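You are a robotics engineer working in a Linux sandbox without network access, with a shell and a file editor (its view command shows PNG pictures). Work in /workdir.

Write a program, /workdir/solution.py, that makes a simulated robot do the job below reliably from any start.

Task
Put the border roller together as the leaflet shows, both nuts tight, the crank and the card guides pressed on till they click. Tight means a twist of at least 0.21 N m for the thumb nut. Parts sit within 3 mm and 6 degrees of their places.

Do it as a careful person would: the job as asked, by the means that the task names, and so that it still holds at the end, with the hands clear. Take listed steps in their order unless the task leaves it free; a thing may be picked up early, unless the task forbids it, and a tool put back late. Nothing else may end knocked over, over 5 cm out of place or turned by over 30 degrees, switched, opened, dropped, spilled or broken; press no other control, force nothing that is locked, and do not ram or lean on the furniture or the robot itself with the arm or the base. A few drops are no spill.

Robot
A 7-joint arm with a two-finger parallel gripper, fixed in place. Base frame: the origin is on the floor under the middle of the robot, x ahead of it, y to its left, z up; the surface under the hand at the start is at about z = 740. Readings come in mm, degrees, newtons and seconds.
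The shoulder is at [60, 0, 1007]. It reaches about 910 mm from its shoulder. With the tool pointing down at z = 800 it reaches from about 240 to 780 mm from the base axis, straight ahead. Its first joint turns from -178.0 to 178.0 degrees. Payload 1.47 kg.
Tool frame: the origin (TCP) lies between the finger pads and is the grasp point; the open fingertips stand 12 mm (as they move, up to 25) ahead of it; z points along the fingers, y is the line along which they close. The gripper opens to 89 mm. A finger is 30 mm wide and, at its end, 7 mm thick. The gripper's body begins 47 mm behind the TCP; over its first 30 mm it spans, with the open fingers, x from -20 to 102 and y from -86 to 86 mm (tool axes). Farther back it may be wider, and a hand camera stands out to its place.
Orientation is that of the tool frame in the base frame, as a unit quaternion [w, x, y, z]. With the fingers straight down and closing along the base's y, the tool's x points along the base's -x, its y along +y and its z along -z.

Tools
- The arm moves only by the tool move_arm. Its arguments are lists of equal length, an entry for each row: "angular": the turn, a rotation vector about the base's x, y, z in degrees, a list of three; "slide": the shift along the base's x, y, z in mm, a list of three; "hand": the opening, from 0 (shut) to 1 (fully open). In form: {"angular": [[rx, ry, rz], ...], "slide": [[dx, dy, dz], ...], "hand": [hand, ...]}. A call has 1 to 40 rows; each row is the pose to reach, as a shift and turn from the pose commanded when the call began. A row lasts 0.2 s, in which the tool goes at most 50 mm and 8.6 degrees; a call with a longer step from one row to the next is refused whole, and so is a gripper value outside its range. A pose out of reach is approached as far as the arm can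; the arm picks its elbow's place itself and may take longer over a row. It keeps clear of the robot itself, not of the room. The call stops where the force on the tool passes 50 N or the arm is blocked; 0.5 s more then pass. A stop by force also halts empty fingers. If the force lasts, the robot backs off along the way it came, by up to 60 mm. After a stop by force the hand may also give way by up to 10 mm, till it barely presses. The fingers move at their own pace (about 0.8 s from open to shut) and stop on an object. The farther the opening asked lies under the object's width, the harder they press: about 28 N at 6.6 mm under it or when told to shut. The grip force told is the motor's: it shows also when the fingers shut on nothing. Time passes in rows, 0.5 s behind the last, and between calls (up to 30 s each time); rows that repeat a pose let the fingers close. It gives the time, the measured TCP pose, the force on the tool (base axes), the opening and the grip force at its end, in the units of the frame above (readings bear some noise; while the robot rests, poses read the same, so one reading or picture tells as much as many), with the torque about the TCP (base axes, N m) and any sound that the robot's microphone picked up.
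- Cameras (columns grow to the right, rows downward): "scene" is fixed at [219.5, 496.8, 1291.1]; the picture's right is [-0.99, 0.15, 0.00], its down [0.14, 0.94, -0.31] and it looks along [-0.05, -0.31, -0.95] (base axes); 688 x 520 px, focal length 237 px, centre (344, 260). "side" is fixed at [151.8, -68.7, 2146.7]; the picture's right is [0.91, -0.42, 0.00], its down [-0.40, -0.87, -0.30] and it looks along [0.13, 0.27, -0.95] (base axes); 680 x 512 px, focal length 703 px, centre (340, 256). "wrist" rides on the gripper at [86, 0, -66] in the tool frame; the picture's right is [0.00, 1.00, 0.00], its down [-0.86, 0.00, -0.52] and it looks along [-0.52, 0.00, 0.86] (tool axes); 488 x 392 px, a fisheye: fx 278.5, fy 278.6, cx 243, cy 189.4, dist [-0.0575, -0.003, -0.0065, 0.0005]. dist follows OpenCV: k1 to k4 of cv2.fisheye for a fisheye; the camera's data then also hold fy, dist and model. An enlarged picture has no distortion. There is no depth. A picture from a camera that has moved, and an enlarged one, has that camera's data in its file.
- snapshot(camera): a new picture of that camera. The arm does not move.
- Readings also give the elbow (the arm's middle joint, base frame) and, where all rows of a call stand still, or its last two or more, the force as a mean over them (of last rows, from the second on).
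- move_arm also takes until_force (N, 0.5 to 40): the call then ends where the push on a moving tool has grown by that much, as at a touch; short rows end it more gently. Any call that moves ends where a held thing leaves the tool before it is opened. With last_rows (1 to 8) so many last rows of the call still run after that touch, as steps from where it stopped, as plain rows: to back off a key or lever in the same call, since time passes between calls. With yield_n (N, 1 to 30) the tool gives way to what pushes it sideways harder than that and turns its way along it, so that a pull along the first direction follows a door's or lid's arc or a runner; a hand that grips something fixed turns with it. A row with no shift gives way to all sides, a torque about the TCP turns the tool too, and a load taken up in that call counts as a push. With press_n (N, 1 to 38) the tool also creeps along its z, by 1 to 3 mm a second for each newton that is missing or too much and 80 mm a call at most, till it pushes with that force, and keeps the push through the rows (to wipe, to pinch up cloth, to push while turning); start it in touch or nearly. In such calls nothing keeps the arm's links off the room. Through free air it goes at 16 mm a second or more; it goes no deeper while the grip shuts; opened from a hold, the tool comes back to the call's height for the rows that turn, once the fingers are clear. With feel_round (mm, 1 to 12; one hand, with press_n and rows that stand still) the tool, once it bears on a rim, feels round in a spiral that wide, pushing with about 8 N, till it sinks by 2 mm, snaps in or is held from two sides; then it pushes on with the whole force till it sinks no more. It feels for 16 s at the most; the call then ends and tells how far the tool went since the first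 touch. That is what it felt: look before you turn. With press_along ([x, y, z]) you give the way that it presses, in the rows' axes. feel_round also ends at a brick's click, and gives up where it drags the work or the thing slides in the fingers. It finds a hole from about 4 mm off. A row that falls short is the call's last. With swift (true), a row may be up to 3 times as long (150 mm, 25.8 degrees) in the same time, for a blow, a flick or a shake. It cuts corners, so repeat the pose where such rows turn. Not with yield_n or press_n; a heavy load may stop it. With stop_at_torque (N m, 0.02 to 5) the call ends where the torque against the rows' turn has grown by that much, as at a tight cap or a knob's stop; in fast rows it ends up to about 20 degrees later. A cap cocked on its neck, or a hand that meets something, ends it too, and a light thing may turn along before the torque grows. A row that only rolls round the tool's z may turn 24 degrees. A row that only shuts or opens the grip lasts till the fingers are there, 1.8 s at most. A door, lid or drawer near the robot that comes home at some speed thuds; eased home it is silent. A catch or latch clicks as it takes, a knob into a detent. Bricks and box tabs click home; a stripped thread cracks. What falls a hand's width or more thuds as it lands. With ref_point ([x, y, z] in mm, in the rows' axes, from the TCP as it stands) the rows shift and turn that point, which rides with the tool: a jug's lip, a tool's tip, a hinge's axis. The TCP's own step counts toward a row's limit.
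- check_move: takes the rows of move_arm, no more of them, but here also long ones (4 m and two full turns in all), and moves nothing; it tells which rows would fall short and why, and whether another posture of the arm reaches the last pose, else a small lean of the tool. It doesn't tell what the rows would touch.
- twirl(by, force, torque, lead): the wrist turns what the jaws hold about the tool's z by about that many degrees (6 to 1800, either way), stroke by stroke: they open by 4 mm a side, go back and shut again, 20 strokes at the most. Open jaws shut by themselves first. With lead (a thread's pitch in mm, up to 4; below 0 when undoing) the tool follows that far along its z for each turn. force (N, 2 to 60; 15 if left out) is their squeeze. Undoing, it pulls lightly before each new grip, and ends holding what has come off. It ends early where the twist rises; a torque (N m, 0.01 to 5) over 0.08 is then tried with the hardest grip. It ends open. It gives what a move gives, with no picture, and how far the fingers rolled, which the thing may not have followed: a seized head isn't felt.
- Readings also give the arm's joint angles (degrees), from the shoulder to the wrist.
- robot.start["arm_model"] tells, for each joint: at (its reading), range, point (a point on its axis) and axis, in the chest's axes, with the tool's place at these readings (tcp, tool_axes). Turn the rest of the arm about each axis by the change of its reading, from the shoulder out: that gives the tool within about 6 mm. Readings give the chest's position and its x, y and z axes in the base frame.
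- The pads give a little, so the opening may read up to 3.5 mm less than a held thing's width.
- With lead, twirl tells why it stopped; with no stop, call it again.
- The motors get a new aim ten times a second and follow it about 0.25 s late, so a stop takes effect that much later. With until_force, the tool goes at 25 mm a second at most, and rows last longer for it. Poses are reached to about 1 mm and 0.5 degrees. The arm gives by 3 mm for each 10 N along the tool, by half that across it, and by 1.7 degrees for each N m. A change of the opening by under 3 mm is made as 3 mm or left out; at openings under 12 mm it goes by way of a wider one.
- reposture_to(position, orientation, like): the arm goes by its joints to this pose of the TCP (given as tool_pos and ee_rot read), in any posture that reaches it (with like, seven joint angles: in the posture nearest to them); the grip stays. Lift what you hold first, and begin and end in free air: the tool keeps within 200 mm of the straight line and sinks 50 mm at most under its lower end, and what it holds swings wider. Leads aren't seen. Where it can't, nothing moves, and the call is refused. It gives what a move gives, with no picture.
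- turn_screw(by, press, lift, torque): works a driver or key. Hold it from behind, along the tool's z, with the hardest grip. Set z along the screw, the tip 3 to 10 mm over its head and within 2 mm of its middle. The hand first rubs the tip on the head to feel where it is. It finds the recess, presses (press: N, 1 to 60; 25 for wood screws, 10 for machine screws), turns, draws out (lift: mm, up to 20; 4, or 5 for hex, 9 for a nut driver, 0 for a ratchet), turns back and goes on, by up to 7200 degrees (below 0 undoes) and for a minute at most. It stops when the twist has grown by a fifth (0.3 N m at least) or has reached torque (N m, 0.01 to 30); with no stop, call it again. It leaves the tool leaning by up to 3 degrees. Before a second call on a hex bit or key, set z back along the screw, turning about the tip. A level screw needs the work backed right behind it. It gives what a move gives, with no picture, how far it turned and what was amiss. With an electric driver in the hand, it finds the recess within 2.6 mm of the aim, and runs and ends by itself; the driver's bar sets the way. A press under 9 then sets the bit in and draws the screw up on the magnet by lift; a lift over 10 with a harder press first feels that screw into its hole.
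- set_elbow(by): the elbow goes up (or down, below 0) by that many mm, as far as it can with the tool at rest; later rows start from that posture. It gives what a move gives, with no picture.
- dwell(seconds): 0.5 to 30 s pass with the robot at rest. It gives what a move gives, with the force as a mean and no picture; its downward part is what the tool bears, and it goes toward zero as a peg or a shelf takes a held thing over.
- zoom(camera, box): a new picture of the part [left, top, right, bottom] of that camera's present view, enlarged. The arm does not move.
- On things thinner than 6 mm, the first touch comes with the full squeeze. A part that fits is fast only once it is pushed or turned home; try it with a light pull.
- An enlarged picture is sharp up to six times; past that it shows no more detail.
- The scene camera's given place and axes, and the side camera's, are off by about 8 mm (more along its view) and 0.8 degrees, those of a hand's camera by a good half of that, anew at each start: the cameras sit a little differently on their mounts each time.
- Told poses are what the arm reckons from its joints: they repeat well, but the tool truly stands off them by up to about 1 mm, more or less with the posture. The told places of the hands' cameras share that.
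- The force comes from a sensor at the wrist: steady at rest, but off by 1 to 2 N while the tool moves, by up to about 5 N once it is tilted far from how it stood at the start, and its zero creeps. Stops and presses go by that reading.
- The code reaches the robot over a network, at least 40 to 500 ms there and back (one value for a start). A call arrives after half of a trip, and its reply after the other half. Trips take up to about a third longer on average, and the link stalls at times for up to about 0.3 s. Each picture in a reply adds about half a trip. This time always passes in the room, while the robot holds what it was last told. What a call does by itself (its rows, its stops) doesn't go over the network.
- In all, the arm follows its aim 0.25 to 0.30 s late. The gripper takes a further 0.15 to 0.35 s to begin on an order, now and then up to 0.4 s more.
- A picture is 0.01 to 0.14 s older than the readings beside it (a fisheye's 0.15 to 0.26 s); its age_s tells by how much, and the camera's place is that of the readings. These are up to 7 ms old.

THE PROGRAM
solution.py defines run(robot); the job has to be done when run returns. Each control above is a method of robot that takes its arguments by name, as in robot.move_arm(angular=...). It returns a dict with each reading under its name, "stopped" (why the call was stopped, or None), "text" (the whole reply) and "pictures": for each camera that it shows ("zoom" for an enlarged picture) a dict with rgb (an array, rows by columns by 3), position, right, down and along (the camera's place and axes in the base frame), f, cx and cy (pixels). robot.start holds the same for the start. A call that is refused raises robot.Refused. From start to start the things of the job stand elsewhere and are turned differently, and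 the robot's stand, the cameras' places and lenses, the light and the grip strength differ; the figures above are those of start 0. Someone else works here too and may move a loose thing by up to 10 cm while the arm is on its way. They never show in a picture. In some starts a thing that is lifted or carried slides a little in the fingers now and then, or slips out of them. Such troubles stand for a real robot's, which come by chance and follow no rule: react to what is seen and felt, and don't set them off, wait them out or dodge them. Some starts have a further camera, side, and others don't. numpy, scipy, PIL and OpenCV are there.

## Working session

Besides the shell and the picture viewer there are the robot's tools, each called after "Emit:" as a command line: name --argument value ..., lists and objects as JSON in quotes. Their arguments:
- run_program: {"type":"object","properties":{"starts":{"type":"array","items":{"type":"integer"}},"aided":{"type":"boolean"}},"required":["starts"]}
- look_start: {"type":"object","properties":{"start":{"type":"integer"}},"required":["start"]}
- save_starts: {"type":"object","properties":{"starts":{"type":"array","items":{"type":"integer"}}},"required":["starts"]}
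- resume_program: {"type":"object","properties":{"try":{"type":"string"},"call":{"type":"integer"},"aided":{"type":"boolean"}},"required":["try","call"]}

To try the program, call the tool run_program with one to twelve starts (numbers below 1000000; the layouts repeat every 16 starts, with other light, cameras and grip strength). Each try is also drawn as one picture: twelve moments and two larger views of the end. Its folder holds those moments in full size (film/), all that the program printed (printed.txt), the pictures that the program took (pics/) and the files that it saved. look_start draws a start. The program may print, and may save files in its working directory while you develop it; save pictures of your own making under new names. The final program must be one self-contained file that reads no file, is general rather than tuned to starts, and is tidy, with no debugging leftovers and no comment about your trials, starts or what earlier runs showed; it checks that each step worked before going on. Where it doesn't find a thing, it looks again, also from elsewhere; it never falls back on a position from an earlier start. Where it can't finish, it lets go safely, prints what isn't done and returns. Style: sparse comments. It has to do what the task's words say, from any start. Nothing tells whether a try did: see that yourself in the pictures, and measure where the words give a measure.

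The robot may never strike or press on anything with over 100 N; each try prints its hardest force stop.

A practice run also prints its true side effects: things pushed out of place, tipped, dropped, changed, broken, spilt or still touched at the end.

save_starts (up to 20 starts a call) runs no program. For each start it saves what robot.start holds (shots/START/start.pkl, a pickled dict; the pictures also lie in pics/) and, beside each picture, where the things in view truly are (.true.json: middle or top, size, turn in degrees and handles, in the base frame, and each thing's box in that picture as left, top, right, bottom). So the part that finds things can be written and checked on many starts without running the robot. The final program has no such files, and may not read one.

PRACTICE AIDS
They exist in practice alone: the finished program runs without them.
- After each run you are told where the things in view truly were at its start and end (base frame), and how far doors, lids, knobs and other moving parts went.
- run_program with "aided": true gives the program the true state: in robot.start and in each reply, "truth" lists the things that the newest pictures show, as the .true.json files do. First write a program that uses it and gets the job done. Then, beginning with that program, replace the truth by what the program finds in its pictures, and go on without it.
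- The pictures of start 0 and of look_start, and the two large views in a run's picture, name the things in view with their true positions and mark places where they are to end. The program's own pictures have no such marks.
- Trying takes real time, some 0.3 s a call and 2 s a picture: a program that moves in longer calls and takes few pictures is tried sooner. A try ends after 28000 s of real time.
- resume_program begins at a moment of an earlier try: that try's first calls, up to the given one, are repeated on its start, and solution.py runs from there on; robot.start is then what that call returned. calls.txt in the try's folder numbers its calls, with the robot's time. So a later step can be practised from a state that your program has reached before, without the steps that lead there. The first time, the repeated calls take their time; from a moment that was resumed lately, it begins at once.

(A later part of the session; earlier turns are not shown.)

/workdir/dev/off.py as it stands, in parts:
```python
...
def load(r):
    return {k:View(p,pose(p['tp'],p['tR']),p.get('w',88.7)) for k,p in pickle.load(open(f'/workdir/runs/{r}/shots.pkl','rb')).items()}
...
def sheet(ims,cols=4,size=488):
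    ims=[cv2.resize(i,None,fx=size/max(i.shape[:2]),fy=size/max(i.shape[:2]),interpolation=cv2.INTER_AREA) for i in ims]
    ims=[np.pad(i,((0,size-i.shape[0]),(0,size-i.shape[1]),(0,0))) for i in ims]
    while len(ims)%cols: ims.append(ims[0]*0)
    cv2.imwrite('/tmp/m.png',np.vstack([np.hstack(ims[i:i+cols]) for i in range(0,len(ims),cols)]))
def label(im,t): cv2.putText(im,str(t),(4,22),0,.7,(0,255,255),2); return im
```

Emit:
run_program --starts '[176,177,178,179,180,181,182,183,184,185,186,187]'

```text
start 176: the program ran to its end; ended at 1473 s after 614 calls; force stops 0; side effects: none; picture: runs/041_start176/film.png
truly, at the start (base frame, mm): roller base middle [359.0, 303.0, 798.0], turned 52.0 degrees; bearing block middle [354.0, 506.0, 759.0], turned -23.0 degrees; bearing block middle [87.0, 451.0, 759.0], turned 80.0 degrees; bearing block middle [59.0, 399.0, 759.0], turned -124.0 degrees; bearing block middle [27.0, 495.0, 759.0], turned -95.0 degrees; pressure pad middle [178.0, 303.0, 750.0], turned 30.0 degrees; pressure pad middle [563.0, -14.0, 750.0], turned -49.0 degrees; plain roller middle [497.0, 129.0, 766.0], turned 45.0 degrees; dotted roller middle [546.0, 166.0, 766.0], turned 45.0 degrees; feed table middle [255.0, 418.0, 766.0], turned 140.0 degrees; exit table middle [112.0, 562.0, 766.0], turned 89.0 degrees; top bridge middle [243.0, 648.0, 752.0], turned 54.0 degrees; card guide middle [154.0, 358.0, 753.0], turned 138.0 degrees; card guide middle [486.0, 332.0, 753.0], turned -136.0 degrees; thumb nut middle [463.0, -35.0, 755.0], turned 153.0 degrees; thumb nut middle [480.0, 32.0, 755.0], turned 71.0 degrees
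truly, at the end (base frame, mm): roller base middle [359.0, 304.0, 798.0], turned 51.0 degrees; bearing block middle [325.0, 261.0, 804.0], turned 52.0 degrees; bearing block middle [394.0, 347.0, 777.0], turned 52.0 degrees; bearing block middle [325.0, 261.0, 777.0], turned -128.0 degrees; bearing block middle [394.0, 347.0, 804.0], turned -129.0 degrees; pressure pad middle [325.0, 261.0, 821.0], turned -129.0 degrees; pressure pad middle [393.0, 347.0, 821.0], turned -128.0 degrees; plain roller middle [360.0, 304.0, 785.0], turned -38.0 degrees; dotted roller middle [365.0, 310.0, 811.0], turned -38.0 degrees; feed table middle [402.0, 270.0, 777.0], turned 51.0 degrees; exit table middle [317.0, 338.0, 777.0], turned 51.0 degrees; top bridge middle [360.0, 304.0, 831.0], turned 51.0 degrees; card guide middle [417.0, 289.0, 803.0], turned 63.0 degrees; card guide middle [387.0, 252.0, 803.0], turned 43.0 degrees; thumb nut middle [380.0, 357.0, 846.0], turned -70.0 degrees; thumb nut middle [338.0, 250.0, 846.0], turned 27.0 degrees
With the bearing block: the part slipped out of the fingers.
The border roller is assembled.

start 177: the program ran to its end; ended at 1313 s after 561 calls; force stops 0; side effects: none; picture: runs/041_start177/film.png
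truly, at the start (base frame, mm): roller base middle [376.0, 348.0, 798.0], turned -45.0 degrees; bearing block middle [271.0, 442.0, 759.0], turned -80.0 degrees; bearing block middle [140.0, 609.0, 759.0], turned 59.0 degrees; bearing block middle [67.0, 413.0, 759.0], turned -156.0 degrees; bearing block middle [190.0, 421.0, 759.0], turned -128.0 degrees; pressure pad middle [314.0, 168.0, 750.0], turned -69.0 degrees; pressure pad middle [492.0, 78.0, 750.0], turned 138.0 degrees; plain roller middle [520.0, 138.0, 766.0], turned 45.0 degrees; dotted roller middle [568.0, 175.0, 766.0], turned 45.0 degrees; feed table middle [253.0, 269.0, 766.0], turned 107.0 degrees; exit table middle [53.0, 552.0, 763.0], turned 135.0 degrees; top bridge middle [259.0, 606.0, 752.0], turned -28.0 degrees; card guide middle [611.0, 306.0, 753.0], turned 123.0 degrees; card guide middle [367.0, 467.0, 753.0], turned -69.0 degrees; thumb nut middle [465.0, 21.0, 755.0], turned 161.0 degrees; thumb nut middle [588.0, -19.0, 749.0], turned 74.0 degrees
truly, at the end (base frame, mm): roller base middle [376.0, 348.0, 798.0], turned -45.0 degrees; bearing block middle [338.0, 386.0, 777.0], turned 135.0 degrees; bearing block middle [415.0, 309.0, 804.0], turned 135.0 degrees; bearing block middle [415.0, 309.0, 777.0], turned 135.0 degrees; bearing block middle [338.0, 387.0, 804.0], turned 135.0 degrees; pressure pad middle [338.0, 386.0, 821.0], turned 135.0 degrees; pressure pad middle [415.0, 309.0, 821.0], turned 135.0 degrees; plain roller middle [376.0, 348.0, 785.0], turned 45.0 degrees; dotted roller middle [382.0, 342.0, 811.0], turned -135.0 degrees; feed table middle [338.0, 310.0, 777.0], turned -45.0 degrees; exit table middle [415.0, 386.0, 777.0], turned -45.0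 degrees; top bridge middle [377.0, 347.0, 831.0], turned -45.0 degrees; card guide middle [321.0, 327.0, 803.0], turned 4.0 degrees; card guide middle [355.0, 293.0, 803.0], turned 23.0 degrees; thumb nut middle [427.0, 321.0, 846.0], turned -74.0 degrees; thumb nut middle [325.0, 375.0, 846.0], turned 73.0 degrees
The border roller is assembled.

start 178: the program ran to its end; ended at 1464 s after 552 calls; force stops 0; side effects: none; picture: runs/041_start178/film.png
truly, at the start (base frame, mm): roller base middle [433.0, 336.0, 798.0], turned 134.0 degrees; bearing block middle [397.0, 525.0, 759.0], turned -98.0 degrees; bearing block middle [72.0, 589.0, 758.0], turned 70.0 degrees; bearing block middle [125.0, 426.0, 759.0], turned 148.0 degrees; bearing block middle [116.0, 519.0, 759.0], turned 35.0 degrees; pressure pad middle [415.0, 166.0, 750.0], turned -50.0 degrees; pressure pad middle [692.0, 112.0, 750.0], turned -79.0 degrees; plain roller middle [544.0, 156.0, 766.0], turned 46.0 degrees; dotted roller middle [592.0, 193.0, 766.0], turned 46.0 degrees; feed table middle [245.0, 380.0, 766.0], turned 135.0 degrees; exit table middle [237.0, 533.0, 766.0], turned -29.0 degrees; top bridge middle [278.0, 656.0, 752.0], turned -97.0 degrees; card guide middle [321.0, 363.0, 753.0], turned 112.0 degrees; card guide middle [367.0, 570.0, 753.0], turned -13.0 degrees; thumb nut middle [711.0, 248.0, 755.0], turned -38.0 degrees; thumb nut middle [566.0, -17.0, 755.0], turned -34.0 degrees
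truly, at the end (base frame, mm): roller base middle [433.0, 336.0, 798.0], turned 133.0 degrees; bearing block middle [395.0, 377.0, 777.0], turned -47.0 degrees; bearing block middle [396.0, 376.0, 804.0], turned -46.0 degrees; bearing block middle [471.0, 297.0, 777.0], turned 133.0 degrees; bearing block middle [471.0, 296.0, 804.0], turned 133.0 degrees; pressure pad middle [471.0, 296.0, 821.0], turned 134.0 degrees; pressure pad middle [395.0, 377.0, 821.0], turned -47.0 degrees; dotted roller middle [428.0, 342.0, 811.0], turned 43.0 degrees; feed table middle [472.0, 374.0, 777.0], turned 133.0 degrees; exit table middle [394.0, 299.0, 777.0], turned -46.0 degrees; top bridge middle [433.0, 337.0, 831.0], turned 133.0 degrees; card guide middle [456.0, 391.0, 803.0], turned 42.0 degrees; card guide middle [489.0, 356.0, 803.0], turned 46.0 degrees; thumb nut middle [483.0, 308.0, 846.0], turned -45.0 degrees; thumb nut middle [383.0, 364.0, 846.0], turned 127.0 degrees; roller crank middle [370.0, 404.0, 791.0], turned -125.0 degrees
The border roller is assembled.

start 179: the program ran to its end; ended at 1423 s after 573 calls; force stops 0; side effects: none; picture: runs/041_start179/film.png
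truly, at the start (base frame, mm): roller base middle [399.0, 380.0, 798.0], turned -47.0 degrees; bearing block middle [476.0, 271.0, 759.0], turned -150.0 degrees; bearing block middle [235.0, 682.0, 759.0], turned -85.0 degrees; bearing block middle [42.0, 541.0, 759.0], turned 104.0 degrees; bearing block middle [221.0, 597.0, 759.0], turned 176.0 degrees; pressure pad middle [339.0, 214.0, 750.0], turned -15.0 degrees; pressure pad middle [526.0, -13.0, 750.0], turned -178.0 degrees; plain roller middle [534.0, 165.0, 766.0], turned 43.0 degrees; dotted roller middle [584.0, 199.0, 766.0], turned 43.0 degrees; feed table middle [269.0, 478.0, 766.0], turned -47.0 degrees; exit table middle [137.0, 640.0, 763.0], turned 126.0 degrees; top bridge middle [331.0, 566.0, 752.0], turned -122.0 degrees; card guide middle [385.0, 517.0, 753.0], turned -5.0 degrees; card guide middle [606.0, 340.0, 753.0], turned 151.0 degrees; thumb nut middle [701.0, 165.0, 755.0], turned -46.0 degrees; thumb nut middle [665.0, 211.0, 755.0], turned 132.0 degrees
truly, at the end (base frame, mm): roller base middle [399.0, 379.0, 798.0], turned -48.0 degrees; bearing block middle [435.0, 338.0, 777.0], turned 132.0 degrees; bearing block middle [362.0, 420.0, 777.0], turned -48.0 degrees; bearing block middle [362.0, 419.0, 804.0], turned -48.0 degrees; bearing block middle [435.0, 337.0, 804.0], turned -49.0 degrees; pressure pad middle [435.0, 337.0, 821.0], turned 131.0 degrees; plain roller middle [399.0, 379.0, 785.0], turned -138.0 degrees; dotted roller middle [404.0, 373.0, 811.0], turned 42.0 degrees; feed table middle [358.0, 343.0, 777.0], turned -48.0 degrees; exit table middle [439.0, 414.0, 777.0], turned 132.0 degrees; top bridge middle [398.0, 379.0, 831.0], turned 132.0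 degrees; card guide middle [342.0, 361.0, 803.0], turned -123.0 degrees; card guide middle [374.0, 325.0, 803.0], turned 58.0 degrees; thumb nut middle [349.0, 408.0, 846.0], turned -109.0 degrees; thumb nut middle [448.0, 349.0, 846.0], turned -165.0 degrees; roller crank middle [476.0, 323.0, 811.0], turned 42.0 degrees
The border roller is assembled.

start 180: the program ran to its end; ended at 1402 s after 610 calls; force stops 0; side effects: none; picture: runs/041_start180/film.png
truly, at the start (base frame, mm): roller base middle [514.0, 330.0, 798.0], turned -47.0 degrees; bearing block middle [498.0, 165.0, 759.0], turned -134.0 degrees; bearing block middle [218.0, 554.0, 759.0], turned -145.0 degrees; bearing block middle [269.0, 433.0, 759.0], turned 113.0 degrees; bearing block middle [187.0, 483.0, 759.0], turned 57.0 degrees; pressure pad middle [711.0, 307.0, 750.0], turned 18.0 degrees; pressure pad middle [607.0, 60.0, 750.0], turned -173.0 degrees; plain roller middle [651.0, 116.0, 766.0], turned 43.0 degrees; dotted roller middle [701.0, 151.0, 766.0], turned 43.0 degrees; feed table middle [404.0, 410.0, 766.0], turned -146.0 degrees; exit table middle [341.0, 487.0, 766.0], turned 66.0 degrees; top bridge middle [431.0, 621.0, 752.0], turned -143.0 degrees; card guide middle [516.0, 467.0, 753.0], turned -73.0 degrees; card guide middle [452.0, 216.0, 753.0], turned 141.0 degrees; thumb nut middle [828.0, 183.0, 755.0], turned 64.0 degrees; thumb nut middle [627.0, -3.0, 755.0], turned -104.0 degrees
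truly, at the end (base frame, mm): roller base middle [514.0, 331.0, 798.0], turned -47.0 degrees; bearing block middle [552.0, 291.0, 777.0], turned -47.0 degrees; bearing block middle [477.0, 371.0, 804.0], turned 133.0 degrees; bearing block middle [552.0, 290.0, 804.0], turned -47.0 degrees; bearing block middle [477.0, 371.0, 777.0], turned -47.0 degrees; pressure pad middle [552.0, 291.0, 821.0], turned 133.0 degrees; pressure pad middle [476.0, 371.0, 821.0], turned -47.0 degrees; plain roller middle [515.0, 330.0, 785.0], turned 43.0 degrees; dotted roller middle [519.0, 325.0, 811.0], turned -137.0 degrees; feed table middle [475.0, 294.0, 777.0], turned -47.0 degrees; exit table middle [554.0, 367.0, 777.0], turned -47.0 degrees; top bridge middle [515.0, 330.0, 831.0], turned 133.0 degrees; card guide middle [459.0, 311.0, 803.0], turned 143.0 degrees; card guide middle [492.0, 276.0, 803.0], turned 24.0 degrees; thumb nut middle [464.0, 359.0, 846.0], turned -112.0 degrees; thumb nut middle [564.0, 302.0, 846.0], turned -160.0 degrees
The border roller is assembled.

start 181: the program ran to its end; ended at 1403 s after 544 calls; force stops 0; side effects: none; picture: runs/041_start181/film.png
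truly, at the start (base frame, mm): roller base middle [472.0, 302.0, 798.0], turned -44.0 degrees; bearing block middle [530.0, 193.0, 759.0], turned 161.0 degrees; bearing block middle [205.0, 363.0, 759.0], turned -54.0 degrees; bearing block middle [388.0, 596.0, 759.0], turned 79.0 degrees; bearing block middle [195.0, 452.0, 759.0], turned -165.0 degrees; pressure pad middle [533.0, 104.0, 750.0], turned -168.0 degrees; pressure pad middle [747.0, 129.0, 750.0], turned 53.0 degrees; plain roller middle [620.0, 95.0, 766.0], turned 46.0 degrees; dotted roller middle [667.0, 132.0, 766.0], turned 46.0 degrees; feed table middle [393.0, 446.0, 766.0], turned -128.0 degrees; exit table middle [79.0, 458.0, 763.0], turned 59.0 degrees; top bridge middle [189.0, 550.0, 752.0], turned -42.0 degrees; card guide middle [305.0, 279.0, 753.0], turned 11.0 degrees; card guide middle [467.0, 484.0, 753.0], turned -132.0 degrees; thumb nut middle [551.0, 9.0, 755.0], turned -38.0 degrees; thumb nut middle [672.0, -61.0, 755.0], turned 147.0 degrees
truly, at the end (base frame, mm): roller base middle [472.0, 302.0, 798.0], turned -44.0 degrees; bearing block middle [512.0, 264.0, 777.0], turned 136.0 degrees; bearing block middle [512.0, 264.0, 804.0], turned -44.0 degrees; bearing block middle [434.0, 340.0, 804.0], turned -44.0 degrees; bearing block middle [433.0, 340.0, 777.0], turned 136.0 degrees; pressure pad middle [433.0, 341.0, 821.0], turned 136.0 degrees; pressure pad middle [512.0, 264.0, 821.0], turned -44.0 degrees; plain roller middle [473.0, 302.0, 785.0], turned 46.0 degrees; dotted roller middle [478.0, 297.0, 811.0], turned -134.0 degrees; feed table middle [435.0, 263.0, 777.0], turned 136.0 degrees; exit table middle [510.0, 341.0, 777.0], turned 136.0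 degrees; top bridge middle [473.0, 302.0, 831.0], turned 136.0 degrees; card guide middle [453.0, 247.0, 803.0], turned 3.0 degrees; card guide middle [418.0, 280.0, 803.0], turned -160.0 degrees; thumb nut middle [524.0, 276.0, 846.0], turned 7.0 degrees; thumb nut middle [421.0, 328.0, 846.0], turned 50.0 degrees
The border roller is assembled.

start 182: the program ran to its end; ended at 1227 s after 553 calls; force stops 0; side effects: none; picture: runs/041_start182/film.png
truly, at the start (base frame, mm): roller base middle [408.0, -111.0, 798.0], turned -24.0 degrees; bearing block middle [348.0, 86.0, 759.0], turned -9.0 degrees; bearing block middle [435.0, 179.0, 759.0], turned 67.0 degrees; bearing block middle [274.0, 167.0, 759.0], turned -63.0 degrees; bearing block middle [347.0, 164.0, 759.0], turned -169.0 degrees; pressure pad middle [371.0, 21.0, 750.0], turned 95.0 degrees; pressure pad middle [425.0, -439.0, 750.0], turned -83.0 degrees; plain roller middle [392.0, -322.0, 766.0], turned 1.0 degrees; dotted roller middle [452.0, -330.0, 766.0], turned 1.0 degrees; feed table middle [436.0, 78.0, 766.0], turned -87.0 degrees; exit table middle [399.0, 283.0, 766.0], turned -20.0 degrees; top bridge middle [511.0, 170.0, 752.0], turned 84.0 degrees; card guide middle [582.0, -140.0, 753.0], turned 9.0 degrees; card guide middle [517.0, 38.0, 753.0], turned 17.0 degrees; thumb nut middle [307.0, -298.0, 755.0], turned -172.0 degrees; thumb nut middle [479.0, -465.0, 755.0], turned -90.0 degrees
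truly, at the end (base frame, mm): roller base middle [408.0, -111.0, 798.0], turned -24.0 degrees; bearing block middle [358.0, -89.0, 777.0], turned -24.0 degrees; bearing block middle [458.0, -134.0, 804.0], turned 156.0 degrees; bearing block middle [458.0, -134.0, 777.0], turned -24.0 degrees; bearing block middle [358.0, -89.0, 804.0], turned 156.0 degrees; pressure pad middle [358.0, -89.0, 821.0], turned -25.0 degrees; pressure pad middle [458.0, -133.0, 821.0], turned -24.0 degrees; plain roller middle [408.0, -111.0, 785.0], turned -114.0 degrees; dotted roller middle [415.0, -115.0, 811.0], turned -114.0 degrees; feed table middle [386.0, -160.0, 777.0], turned -24.0 degrees; exit table middle [430.0, -62.0, 777.0], turned -24.0 degrees; top bridge middle [408.0, -111.0, 831.0], turned 156.0 degrees; card guide middle [364.0, -150.0, 803.0], turned -36.0 degrees; card guide middle [408.0, -170.0, 803.0], turned -35.0 degrees; thumb nut middle [351.0, -104.0, 846.0], turned -149.0 degrees; thumb nut middle [465.0, -118.0, 846.0], turned -85.0 degrees
The border roller is assembled.

start 183: the program ran to its end; ended at 1162 s after 547 calls; force stops 0; side effects: none; picture: runs/041_start183/film.png
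truly, at the start (base frame, mm): roller base middle [434.0, 183.0, 798.0], turned 9.0 degrees; bearing block middle [270.0, 246.0, 759.0], turned -45.0 degrees; bearing block middle [388.0, 397.0, 759.0], turned 23.0 degrees; bearing block middle [244.0, 378.0, 759.0], turned -138.0 degrees; bearing block middle [129.0, 365.0, 759.0], turned -125.0 degrees; pressure pad middle [517.0, 39.0, 750.0], turned 84.0 degrees; pressure pad middle [771.0, 55.0, 750.0], turned 156.0 degrees; plain roller middle [615.0, 26.0, 766.0], turned 45.0 degrees; dotted roller middle [663.0, 63.0, 766.0], turned 45.0 degrees; feed table middle [333.0, 325.0, 766.0], turned -45.0 degrees; exit table middle [145.0, 457.0, 763.0], turned 7.0 degrees; top bridge middle [290.0, 517.0, 752.0], turned 65.0 degrees; card guide middle [686.0, 225.0, 753.0], turned -148.0 degrees; card guide middle [540.0, 273.0, 753.0], turned -3.0 degrees; thumb nut middle [614.0, -164.0, 755.0], turned 103.0 degrees; thumb nut middle [672.0, -122.0, 755.0], turned 123.0 degrees
truly, at the end (base frame, mm): roller base middle [434.0, 183.0, 798.0], turned 9.0 degrees; bearing block middle [380.0, 174.0, 777.0], turned 9.0 degrees; bearing block middle [488.0, 191.0, 804.0], turned 9.0 degrees; bearing block middle [380.0, 174.0, 804.0], turned -171.0 degrees; bearing block middle [488.0, 192.0, 777.0], turned -171.0 degrees; pressure pad middle [379.0, 174.0, 821.0], turned 9.0 degrees; pressure pad middle [488.0, 191.0, 821.0], turned -171.0 degrees; plain roller middle [435.0, 183.0, 785.0], turned -80.0 degrees; dotted roller middle [442.0, 184.0, 811.0], turned -81.0 degrees; feed table middle [442.0, 129.0, 777.0], turned -171.0 degrees; exit table middle [425.0, 236.0, 777.0], turned -171.0 degrees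; top bridge middle [433.0, 183.0, 831.0], turned 9.0 degrees; card guide middle [419.0, 126.0, 803.0], turned -3.0 degrees; card guide middle [466.0, 133.0, 803.0], turned 22.0 degrees; thumb nut middle [485.0, 208.0, 846.0], turned 164.0 degrees; thumb nut middle [382.0, 157.0, 846.0], turned -20.0 degrees
The border roller is assembled.

start 184: the program ran to its end; ended at 820 s after 479 calls; force stops 0; side effects: press bearing4 on the floor; picture: runs/041_start184/film.png
truly, at the start (base frame, mm): roller base middle [506.0, 274.0, 798.0], turned -43.0 degrees; bearing block middle [404.0, 160.0, 759.0], turned -43.0 degrees; bearing block middle [122.0, 393.0, 759.0], turned -61.0 degrees; bearing block middle [326.0, 564.0, 759.0], turned 72.0 degrees; bearing block middle [206.0, 305.0, 759.0], turned 44.0 degrees; pressure pad middle [555.0, 90.0, 750.0], turned 41.0 degrees; pressure pad middle [742.0, -25.0, 750.0], turned -167.0 degrees; plain roller middle [657.0, 70.0, 766.0], turned 47.0 degrees; dotted roller middle [705.0, 108.0, 766.0], turned 47.0 degrees; feed table middle [352.0, 228.0, 766.0], turned -32.0 degrees; exit table middle [227.0, 393.0, 766.0], turned 70.0 degrees; top bridge middle [397.0, 486.0, 752.0], turned -43.0 degrees; card guide middle [486.0, 145.0, 753.0], turned 110.0 degrees; card guide middle [399.0, 383.0, 753.0], turned 126.0 degrees; thumb nut middle [674.0, -93.0, 755.0], turned 72.0 degrees; thumb nut middle [823.0, 141.0, 755.0], turned 106.0 degrees
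truly, at the end (base frame, mm): roller base middle [506.0, 274.0, 798.0], turned -43.0 degrees; bearing block middle [546.0, 237.0, 777.0], turned 137.0 degrees; bearing block middle [467.0, 312.0, 804.0], turned -43.0 degrees; bearing block middle [466.0, 312.0, 777.0], turned -43.0 degrees; bearing block middle [-81.0, 309.0, 8.0], turned -146.0 degrees; pressure pad middle [555.0, 90.0, 750.0], turned 41.0 degrees; pressure pad middle [742.0, -25.0, 750.0], turned -167.0 degrees; plain roller middle [506.0, 275.0, 785.0], turned 47.0 degrees; dotted roller middle [704.0, 107.0, 766.0], turned 47.0 degrees; feed table middle [470.0, 235.0, 777.0], turned 137.0 degrees; exit table middle [543.0, 313.0, 777.0], turned 137.0 degrees; top bridge middle [397.0, 486.0, 752.0], turned -43.0 degrees; card guide middle [487.0, 218.0, 803.0], turned 7.0 degrees; card guide middle [452.0, 251.0, 803.0], turned 4.0 degrees; thumb nut middle [674.0, -93.0, 755.0], turned 72.0 degrees; thumb nut middle [823.0, 141.0, 755.0], turned 106.0 degrees
With the bearing block: the part slipped out of the fingers.
With the bearing block: the part slipped out of the fingers.
Stopped: no bearing block is to be had. Not done: bearing block, dotted roller, pressure pad, pressure pad, top bridge, thumb nut, thumb nut, crank

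start 185: the program ran to its end; ended at 1430 s after 619 calls; force stops 0; side effects: none; picture: runs/041_start185/film.png
truly, at the start (base frame, mm): roller base middle [430.0, 327.0, 798.0], turned -46.0 degrees; bearing block middle [243.0, 286.0, 759.0], turned -98.0 degrees; bearing block middle [145.0, 448.0, 759.0], turned 111.0 degrees; bearing block middle [193.0, 612.0, 759.0], turned -89.0 degrees; bearing block middle [75.0, 431.0, 759.0], turned 70.0 degrees; pressure pad middle [402.0, 121.0, 750.0], turned -83.0 degrees; pressure pad middle [628.0, 8.0, 750.0], turned -152.0 degrees; plain roller middle [570.0, 115.0, 766.0], turned 44.0 degrees; dotted roller middle [619.0, 150.0, 766.0], turned 44.0 degrees; feed table middle [320.0, 222.0, 766.0], turned 137.0 degrees; exit table middle [128.0, 554.0, 763.0], turned 160.0 degrees; top bridge middle [255.0, 411.0, 752.0], turned -13.0 degrees; card guide middle [649.0, 318.0, 753.0], turned -49.0 degrees; card guide middle [640.0, 264.0, 753.0], turned 58.0 degrees; thumb nut middle [570.0, 37.0, 755.0], turned -2.0 degrees; thumb nut middle [743.0, 114.0, 755.0], turned 107.0 degrees
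truly, at the end (base frame, mm): roller base middle [430.0, 327.0, 798.0], turned -46.0 degrees; bearing block middle [468.0, 287.0, 777.0], turned -46.0 degrees; bearing block middle [468.0, 287.0, 804.0], turned 134.0 degrees; bearing block middle [392.0, 366.0, 804.0], turned -46.0 degrees; bearing block middle [392.0, 367.0, 777.0], turned 134.0 degrees; pressure pad middle [392.0, 366.0, 821.0], turned 134.0 degrees; pressure pad middle [468.0, 287.0, 821.0], turned 134.0 degrees; plain roller middle [430.0, 327.0, 785.0], turned -136.0 degrees; dotted roller middle [436.0, 321.0, 811.0], turned -136.0 degrees; feed table middle [391.0, 289.0, 777.0], turned -46.0 degrees; exit table middle [469.0, 364.0, 777.0], turned -46.0 degrees; top bridge middle [430.0, 326.0, 831.0], turned 134.0 degrees; card guide middle [408.0, 272.0, 803.0], turned 88.0 degrees; card guide middle [375.0, 307.0, 803.0], turned -1.0 degrees; thumb nut middle [481.0, 299.0, 846.0], turned 62.0 degrees; thumb nut middle [380.0, 354.0, 846.0], turned 73.0 degrees
With the card guide: the part slipped out of the fingers.
The border roller is assembled.

start 186: the program ran to its end; ended at 1300 s after 609 calls; force stops 0; side effects: none; picture: runs/041_start186/film.png
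truly, at the start (base frame, mm): roller base middle [451.0, 383.0, 798.0], turned -46.0 degrees; bearing block middle [407.0, 243.0, 759.0], turned -166.0 degrees; bearing block middle [164.0, 434.0, 759.0], turned -28.0 degrees; bearing block middle [220.0, 666.0, 759.0], turned -20.0 degrees; bearing block middle [115.0, 538.0, 759.0], turned 32.0 degrees; pressure pad middle [290.0, 349.0, 750.0], turned -151.0 degrees; pressure pad middle [655.0, 13.0, 747.0], turned -48.0 degrees; plain roller middle [593.0, 172.0, 766.0], turned 44.0 degrees; dotted roller middle [642.0, 208.0, 766.0], turned 44.0 degrees; feed table middle [343.0, 465.0, 766.0], turned 76.0 degrees; exit table middle [298.0, 545.0, 766.0], turned -125.0 degrees; top bridge middle [369.0, 697.0, 752.0], turned -63.0 degrees; card guide middle [543.0, 333.0, 753.0], turned 142.0 degrees; card guide middle [459.0, 525.0, 753.0], turned -61.0 degrees; thumb nut middle [579.0, 1.0, 755.0], turned -46.0 degrees; thumb nut middle [754.0, 222.0, 755.0], turned -50.0 degrees
truly, at the end (base frame, mm): roller base middle [451.0, 383.0, 798.0], turned -46.0 degrees; bearing block middle [413.0, 423.0, 777.0], turned 134.0 degrees; bearing block middle [490.0, 344.0, 777.0], turned -46.0 degrees; bearing block middle [413.0, 423.0, 804.0], turned 134.0 degrees; bearing block middle [490.0, 344.0, 804.0], turned -46.0 degrees; pressure pad middle [413.0, 423.0, 821.0], turned -46.0 degrees; pressure pad middle [489.0, 344.0, 821.0], turned -46.0 degrees; plain roller middle [452.0, 384.0, 785.0], turned 44.0 degrees; dotted roller middle [457.0, 378.0, 811.0], turned 44.0 degrees; feed table middle [413.0, 346.0, 777.0], turned 134.0 degrees; exit table middle [490.0, 421.0, 777.0], turned -46.0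 degrees; top bridge middle [451.0, 383.0, 831.0], turned -46.0 degrees; card guide middle [396.0, 363.0, 803.0], turned 4.0 degrees; card guide middle [430.0, 328.0, 803.0], turned 64.0 degrees; thumb nut middle [502.0, 356.0, 846.0], turned 103.0 degrees; thumb nut middle [401.0, 410.0, 846.0], turned -156.0 degrees
The border roller is assembled.

start 187: the program ran to its end; ended at 1327 s after 557 calls; force stops 0; side effects: none; picture: runs/041_start187/film.png
truly, at the start (base frame, mm): roller base middle [437.0, 256.0, 798.0], turned 139.0 degrees; bearing block middle [423.0, 401.0, 759.0], turned 166.0 degrees; bearing block middle [162.0, 555.0, 759.0], turned 120.0 degrees; bearing block middle [123.0, 472.0, 759.0], turned -4.0 degrees; bearing block middle [292.0, 466.0, 759.0], turned 128.0 degrees; pressure pad middle [516.0, 185.0, 750.0], turned 153.0 degrees; pressure pad middle [761.0, 174.0, 750.0], turned 60.0 degrees; plain roller middle [585.0, 111.0, 766.0], turned 45.0 degrees; dotted roller middle [633.0, 147.0, 766.0], turned 45.0 degrees; feed table middle [336.0, 356.0, 766.0], turned 20.0 degrees; exit table middle [239.0, 502.0, 766.0], turned 72.0 degrees; top bridge middle [340.0, 537.0, 752.0], turned -45.0 degrees; card guide middle [330.0, 438.0, 753.0], turned 28.0 degrees; card guide middle [555.0, 311.0, 753.0], turned -132.0 degrees; thumb nut middle [653.0, 14.0, 755.0], turned 160.0 degrees; thumb nut middle [536.0, -26.0, 755.0], turned 132.0 degrees
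truly, at the end (base frame, mm): roller base middle [437.0, 256.0, 798.0], turned 139.0 degrees; bearing block middle [396.0, 292.0, 777.0], turned -41.0 degrees; bearing block middle [395.0, 292.0, 804.0], turned -41.0 degrees; bearing block middle [479.0, 220.0, 804.0], turned -41.0 degrees; bearing block middle [479.0, 220.0, 777.0], turned 139.0 degrees; pressure pad middle [395.0, 292.0, 821.0], turned 139.0 degrees; plain roller middle [437.0, 256.0, 785.0], turned 49.0 degrees; dotted roller middle [431.0, 261.0, 811.0], turned 49.0 degrees; feed table middle [472.0, 297.0, 777.0], turned -41.0 degrees; exit table middle [401.0, 215.0, 777.0], turned -41.0 degrees; top bridge middle [437.0, 256.0, 831.0], turned -41.0 degrees; card guide middle [454.0, 312.0, 803.0], turned 48.0 degrees; card guide middle [490.0, 281.0, 803.0], turned 27.0 degrees; thumb nut middle [490.0, 232.0, 846.0], turned 11.0 degrees; thumb nut middle [384.0, 279.0, 846.0], turned -138.0 degrees; roller crank middle [367.0, 317.0, 791.0], turned 25.0 degrees
The border roller is assembled.
```

```bash
cd /workdir/runs/041_start184; cp /workdir/solution.py /workdir/final_041.py; ls | head; ls pics | wc -l; grep -n -i "thud\|left the\|heard" calls.txt | cut -c1-260 | head -20; sed -n 1,3p calls.txt | cut -c1-300
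```

```text
calls.txt
film
film.png
pics
printed.txt
solution.py
212
1 2.6 s reposture_to
2 5.0 s reposture_to
3 6.2 s move_arm
```

View /workdir/runs/041_start184/film.png

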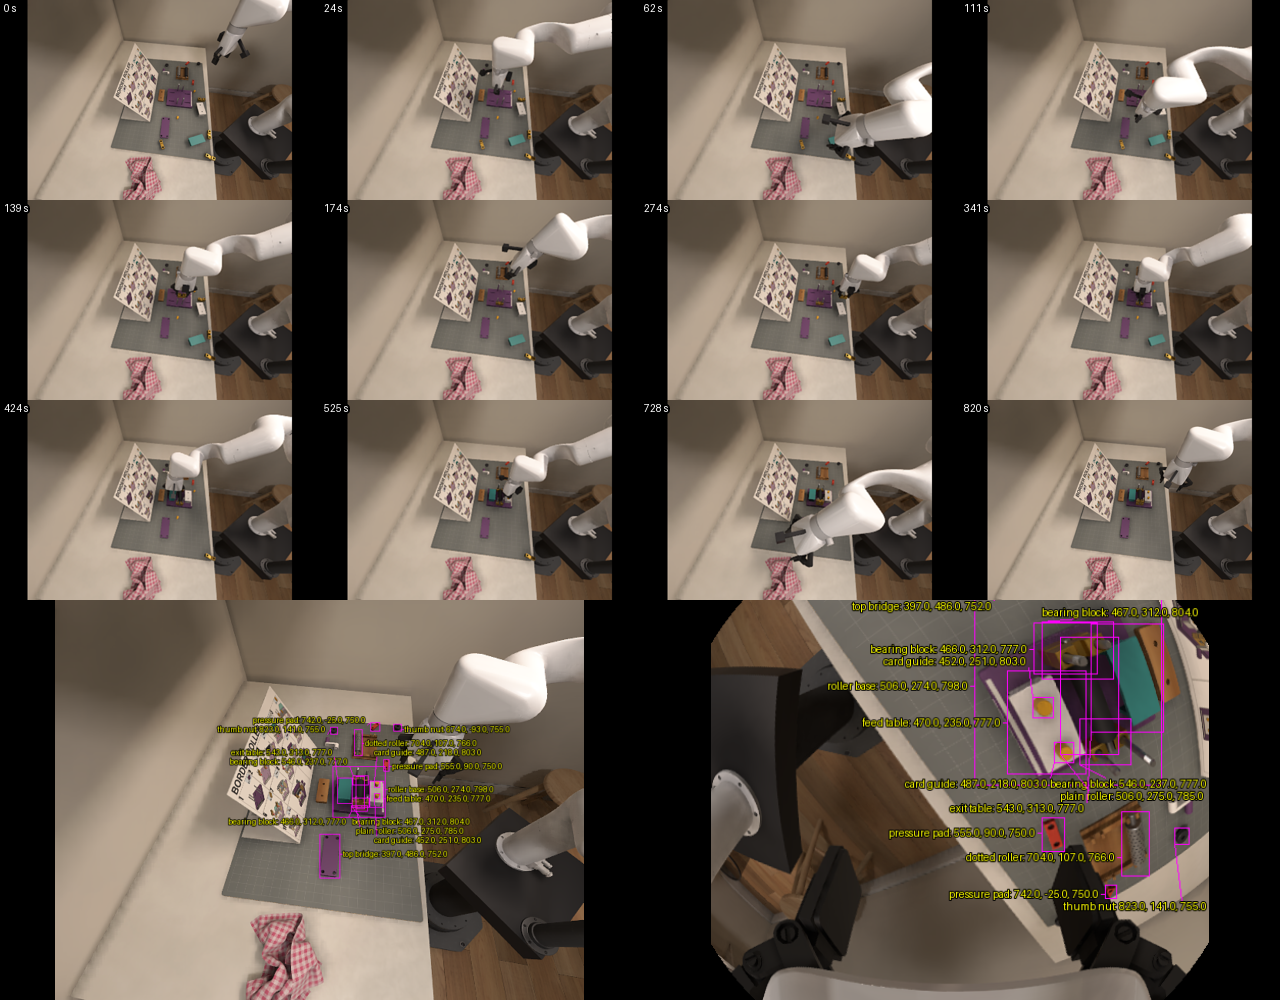

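```bash
cd /workdir/runs/041_start184; awk '$2>520 && $2<640' calls.txt | tr '\n' ';' | sed 's/ s / /g; s/move_arm/m/g; s/reposture_to/R/g'; echo; ls pics | tr '\n' ' ' | tail -c 1500; cat printed.txt; ls film
```

```text
298 521.2 m;299 522.8 m;300 525.1 m;301 526.5 m;302 528.3 m;303 530.4 m;304 532.0 R;305 533.2 m;306 533.3 zoom;307 535.5 m;308 537.0 m;309 539.2 R;310 541.5 R;311 542.9 m;312 542.9 zoom;313 544.2 m;314 546.2 m;315 547.4 m;316 548.5 m;317 549.7 m;318 551.3 m;319 553.3 m;320 555.0 m;321 557.3 R;322 559.6 R;323 560.8 m;324 563.6 m;325 563.6 zoom;326 563.8 zoom;327 563.9 zoom;328 565.2 m;329 566.4 m;330 567.8 m;331 569.4 m;332 569.4 zoom;333 571.1 R;334 572.4 m;335 573.9 m;336 575.5 m;337 576.7 m;338 577.9 m;339 580.2 m;340 581.6 m;341 583.3 m;342 585.3 m;343 587.4 R;344 589.3 R;345 590.5 m;346 590.6 zoom;347 592.8 m;348 594.2 R;349 595.3 m;350 595.4 zoom;351 597.6 m;352 599.7 m;353 601.7 m;354 604.2 m;355 606.1 R;356 607.3 m;357 607.4 zoom;358 607.5 zoom;359 608.8 m;360 610.0 m;361 611.2 m;362 614.5 m;363 615.5 m;364 617.4 m;365 618.9 m;366 619.0 zoom;367 620.8 m;368 622.6 R;369 625.0 R;370 626.9 m;371 627.0 zoom;372 629.8 m;373 629.9 zoom;374 632.2 R;375 634.2 m;376 634.2 zoom;377 636.6 R;378 637.9 m;379 637.9 zoom;
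n 270_zoom.png 278_zoom.json 278_zoom.png 284_zoom.json 284_zoom.png 289_zoom.json 289_zoom.png 299_zoom.json 299_zoom.png 308_zoom.json 308_zoom.png 314_zoom.json 314_zoom.png 327_zoom.json 327_zoom.png 328_zoom.json 328_zoom.png 329_zoom.json 329_zoom.png 334_zoom.json 334_zoom.png 346_zoom.json 346_zoom.png 352_zoom.json 352_zoom.png 366_zoom.json 366_zoom.png 367_zoom.json 367_zoom.png 368_zoom.json 368_zoom.png 373_zoom.json 373_zoom.png 388_zoom.json 388_zoom.png 392_zoom.json 392_zoom.png 399_zoom.json 399_zoom.png 400_zoom.json 400_zoom.png 409_zoom.json 409_zoom.png 414_zoom.json 414_zoom.png 416_zoom.json 416_zoom.png 419_zoom.json 419_zoom.png 422_zoom.json 422_zoom.png 426_zoom.json 426_zoom.png 431_zoom.json 431_zoom.png 433_zoom.json 433_zoom.png 436_zoom.json 436_zoom.png 440_zoom.json 440_zoom.png 443_zoom.json 443_zoom.png 447_zoom.json 447_zoom.png 452_zoom.json 452_zoom.png 455_zoom.json 455_zoom.png 459_zoom.json 459_zoom.png 462_zoom.json 462_zoom.png 464_zoom.json 464_zoom.png 466_zoom.json 466_zoom.png 468_zoom.json 468_zoom.png 472_zoom.json 472_zoom.png 476_zoom.json 476_zoom.png 479_zoom.json 479_zoom.png 482_zoom.json 482_zoom.png 486_zoom.json 486_zoom.png 490_zoom.json 490_zoom.png 492_zoom.json 492_zoom.png 495_zoom.json 495_zoom.png 498_zoom.json 498_zoom.png 502_zoom.json 502_zoom.png 507_zoom.json 507_zoom.png 510_zoom.json 510_zoom.png 514_zoom.json 514_zoom.png 518_zoom.json 518_zoom.png 521_zoom.json 521_zoom.png 526_zoom.json 526_zoom.png With the bearing block: the part slipped out of the fingers.
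With the bearing block: the part slipped out of the fingers.
Stopped: no bearing block is to be had. Not done: bearing block, dotted roller, pressure pad, pressure pad, top bridge, thumb nut, thumb nut, crank
00_0s.png
01_24s.png
02_62s.png
03_111s.png
04_139s.png
05_174s.png
06_274s.png
07_341s.png
08_424s.png
09_525s.png
10_728s.png
11_820s.png
```

```bash
cd /workdir/dev; cat > /tmp/v2.py <<'E'
from off import *
d='/workdir/runs/041_start184/pics/'
ims=[]
for n in (346,352,366,368,373,388,392,399,400,409,414,416):
    j=json.load(open(d+f'{n}_zoom.json')); print(n,np.round(j['position']),np.round(j['along'],2))
    ims.append(label(cv2.imread(d+f'{n}_zoom.png'),n))
sheet(ims,4,340)
E
PYTHONPATH=. python3 /tmp/v2.py; awk '$2>636 && $2<720' ../runs/041_start184/calls.txt | tr '\n' ';' | sed 's/ s / /g; s/move_arm/m/g; s/reposture_to/R/g'
```

```text
377 636.6 R;378 637.9 m;379 637.9 zoom;380 640.2 R;381 641.5 R;382 643.5 m;383 643.5 zoom;384 645.6 R;385 647.4 R;386 648.6 m;387 648.7 zoom;388 651.7 m;389 651.8 zoom;390 654.1 R;391 656.1 m;392 656.2 zoom;393 665.8 R;394 667.0 R;395 668.2 m;396 668.2 zoom;397 670.9 R;398 672.1 m;399 672.1 zoom;400 674.9 R;401 677.1 R;402 678.3 m;403 678.4 zoom;404 689.8 R;405 692.4 R;406 693.5 m;407 693.7 zoom;408 695.5 R;409 696.7 m;410 696.8 zoom;411 699.4 R;412 701.6 R;413 702.8 m;414 702.9 zoom;415 705.5 R;416 706.7 m;417 706.8 zoom;418 709.5 m;419 709.6 zoom;420 712.4 m;421 712.4 zoom;422 714.6 m;423 714.6 zoom;424 716.6 R;425 718.4 R;426 719.6 m;427 719.7 zoom;Traceback (most recent call last):
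  File "/tmp/v2.py", line 1, in <module>
    from off import *
  File "/workdir/dev/off.py", line 4, in <module>
    from sol_off import *
  File "/tmp/sol_off.py", line 10, in <module>
    import cv2
ModuleNotFoundError: No module named 'cv2'
```

View /tmp/m.png

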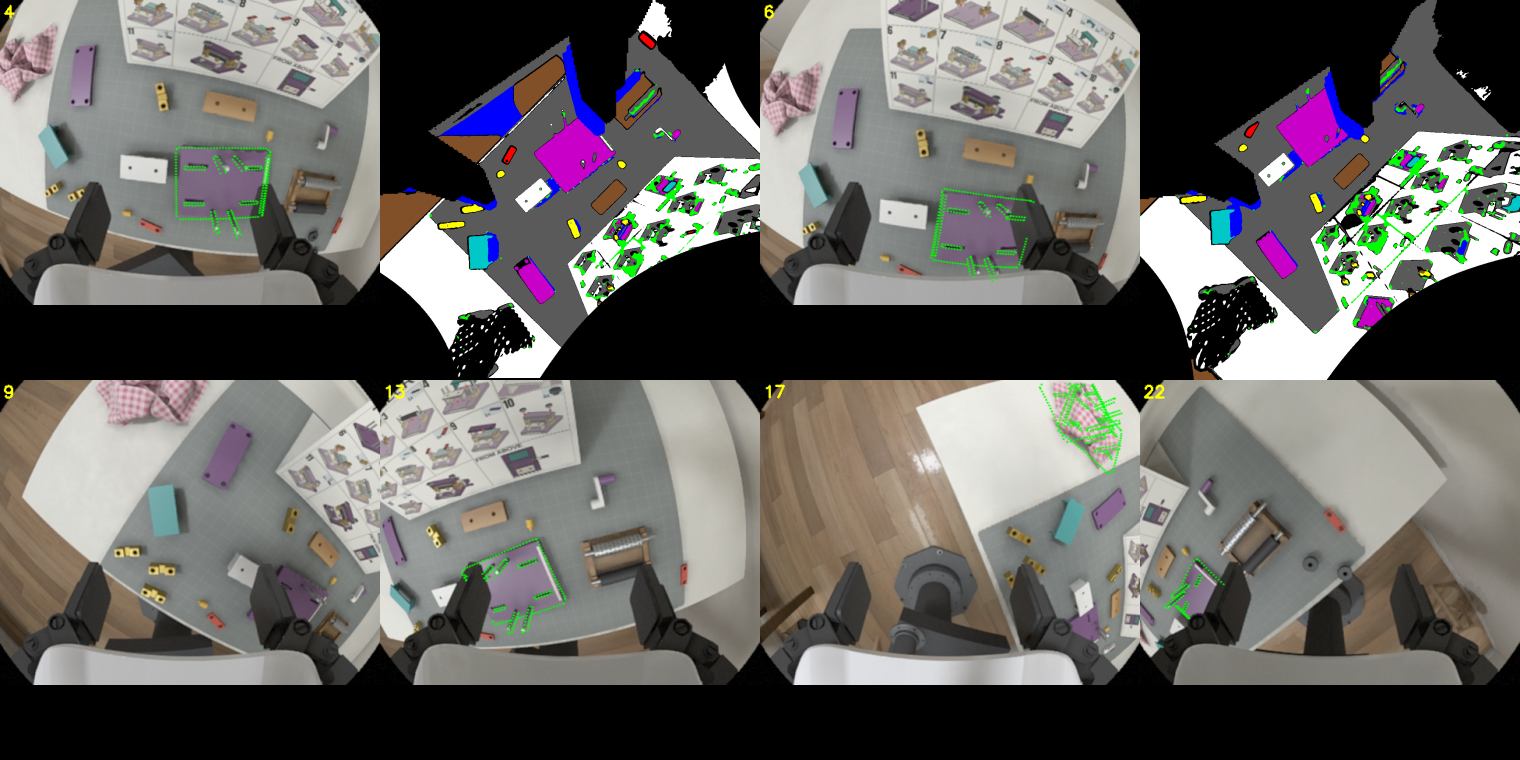

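```bash
cd /workdir/dev; sed -i '1i import sys; sys.path.insert(0,"/workdir/dev")' /tmp/v2.py; python3 /tmp/v2.py
```

```text
346 [563. 173. 904.] [-0.45 -0.15 -0.88]
352 [502. 103. 912.] [-0.22  0.52 -0.83]
366 [605. 252. 859.] [-0.8  -0.24 -0.55]
368 [605. 252. 860.] [-0.8  -0.24 -0.56]
373 [606. 253. 893.] [-0.8  -0.23 -0.56]
388 [162. 320. 911.] [-0.23  0.41 -0.88]
392 [162. 316. 886.] [-0.25  0.45 -0.86]
399 [527. 252. 966.] [-0.37  0.35 -0.86]
400 [527. 252. 966.] [-0.37  0.35 -0.86]
409 [529. 251. 937.] [-0.38  0.36 -0.85]
414 [ 744. -108. 1096.] [ 0.09 -0.02 -1.  ]
416 [ 831.   92. 1075.] [ 0.33  0.04 -0.94]
```

View /tmp/m.png

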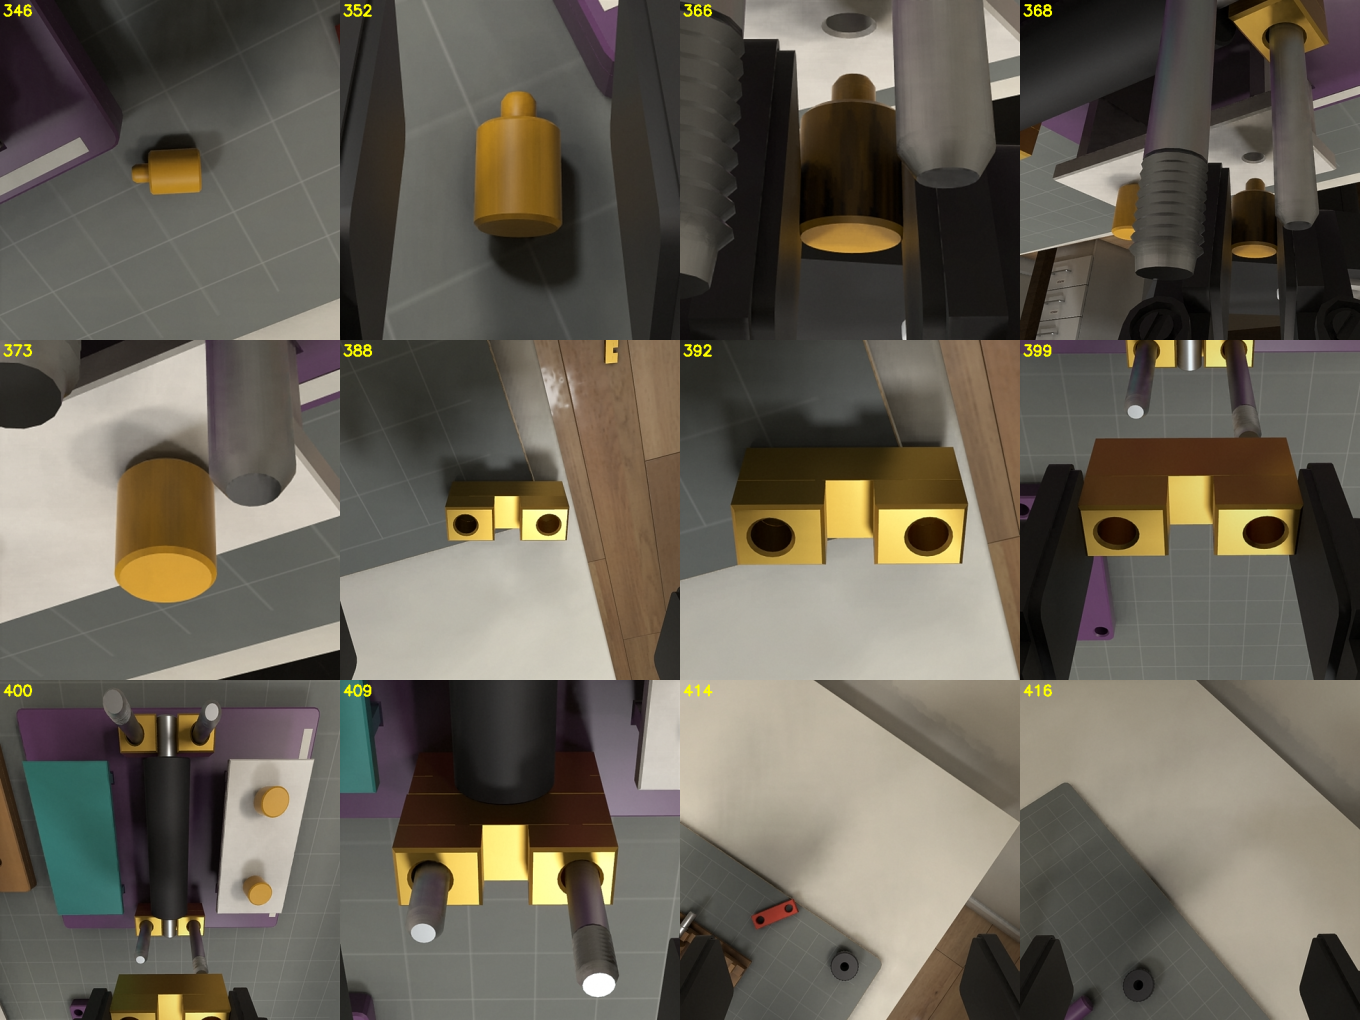

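```bash
cd /workdir/dev; awk '$2>95 && $2<300' ../runs/041_start184/calls.txt | tr '\n' ';' | sed 's/ s / /g; s/move_arm/m/g; s/reposture_to/R/g'; cat > /tmp/v2.py <<'E'
import sys; sys.path.insert(0,"/workdir/dev")
from off import *
d='/workdir/runs/041_start184/pics/'
ns=sorted(int(f.split('/')[-1].split('_')[0]) for f in glob.glob(d+'*_zoom.png'))
ns=[n for n in ns if 62<n<215]; print(ns)
ims=[]
for n in ns[:30]:
    j=json.load(open(d+f'{n:03d}_zoom.json')); print(n,np.round(j['position']),np.round(j['along'],2),end='; ')
    ims.append(label(cv2.imread(d+f'{n:03d}_zoom.png'),n))
sheet(ims,6,250)
E
python3 /tmp/v2.py
```

```text
54 111.0 R;55 112.9 R;56 114.1 m;57 114.1 zoom;58 116.4 m;59 117.6 m;60 117.7 zoom;61 119.1 m;62 121.1 m;63 122.3 m;64 123.5 m;65 124.7 m;66 126.8 m;67 128.8 m;68 131.4 m;69 133.8 R;70 135.0 m;71 135.1 zoom;72 135.3 zoom;73 136.5 m;74 137.7 m;75 138.9 m;76 143.5 m;77 144.5 m;78 146.7 m;79 148.3 m;80 148.4 zoom;81 150.2 m;82 152.6 R;83 153.8 m;84 153.8 zoom;85 155.6 m;86 156.9 m;87 156.9 zoom;88 159.1 m;89 161.2 m;90 162.6 m;91 164.0 m;92 168.8 m;93 170.7 m;94 172.4 R;95 173.6 m;96 173.7 zoom;97 177.8 R;98 179.9 R;99 181.1 m;100 181.1 zoom;101 196.2 R;102 198.4 R;103 200.5 R;104 201.9 m;105 202.0 zoom;106 204.1 m;107 205.3 m;108 205.4 zoom;109 207.6 m;110 208.8 m;111 210.9 m;112 212.9 m;113 214.9 m;114 216.2 m;115 218.2 m;116 220.6 R;117 221.8 m;118 221.8 zoom;119 223.9 m;120 223.9 zoom;121 229.7 R;122 230.9 m;123 230.9 zoom;124 233.5 R;125 234.7 m;126 234.8 zoom;127 237.5 R;128 239.7 R;129 240.9 m;130 241.0 zoom;131 259.6 R;132 260.8 m;133 260.8 zoom;134 263.1 m;135 265.4 R;136 266.6 m;137 266.7 zoom;138 268.1 m;139 270.1 m;140 272.2 m;141 274.1 m;142 276.8 m;143 279.3 R;144 281.8 R;145 283.0 m;146 283.0 zoom;147 283.2 zoom;148 284.4 m;149 285.6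 m;150 290.4 m;151 291.8 m;152 293.4 m;153 293.5 zoom;154 295.5 m;155 297.3 m;156 299.7 R;[66, 71, 75, 88, 89, 99, 103, 107, 118, 122, 128, 131, 143, 145, 148, 152, 156, 160, 164, 174, 175, 182, 188, 192, 207, 208]
66 [ 413.  209. 1122.] [ 0.07 -0.05 -1.  ]; 71 [352. 644. 916.] [-0.16 -0.44 -0.88]; 75 [352. 643. 888.] [-0.16 -0.49 -0.86]; 88 [528. 252. 965.] [-0.38  0.35 -0.86]; 89 [528. 252. 965.] [-0.38  0.35 -0.86]; 99 [530. 252. 914.] [-0.38  0.35 -0.86]; 103 [267. 363. 917.] [-0.34 -0.33 -0.88]; 107 [267. 362. 886.] [-0.38 -0.36 -0.85]; 118 [ 531.  293. 1130.] [-0.07 -0.05 -1.  ]; 122 [ 232.  295. 1070.] [-0.09  0.02 -1.  ]; 128 [466. 101. 917.] [-0.34  0.33 -0.88]; 131 [466. 101. 886.] [-0.38  0.35 -0.86]; 143 [ 532.  292. 1130.] [-0.07 -0.05 -1.  ]; 145 [ 527.  221. 1040.] [-0.39 -0.18 -0.9 ]; 148 [ 505.  275. 1076.] [-0. -0. -1.]; 152 [ 602.  166. 1037.] [-0.34  0.37 -0.86]; 156 [ 451.  406. 1037.] [ 0.19 -0.46 -0.87]; 160 [487. 204. 930.] [-0.43 -0.2  -0.88]; 164 [464.  96. 887.] [-0.38  0.35 -0.86]; 174 [482. 296. 965.] [ 0.38 -0.36 -0.85]; 175 [482. 296. 965.] [ 0.38 -0.36 -0.85]; 182 [482. 296. 916.] [ 0.38 -0.36 -0.86]; 188 [725.   4. 940.] [-0.34  0.33 -0.88]; 192 [719.   9. 884.] [-0.37  0.35 -0.86]; 207 [568. 214. 889.] [-0.38  0.35 -0.86]; 208 [568. 214. 889.] [-0.38  0.35 -0.86]; 
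```

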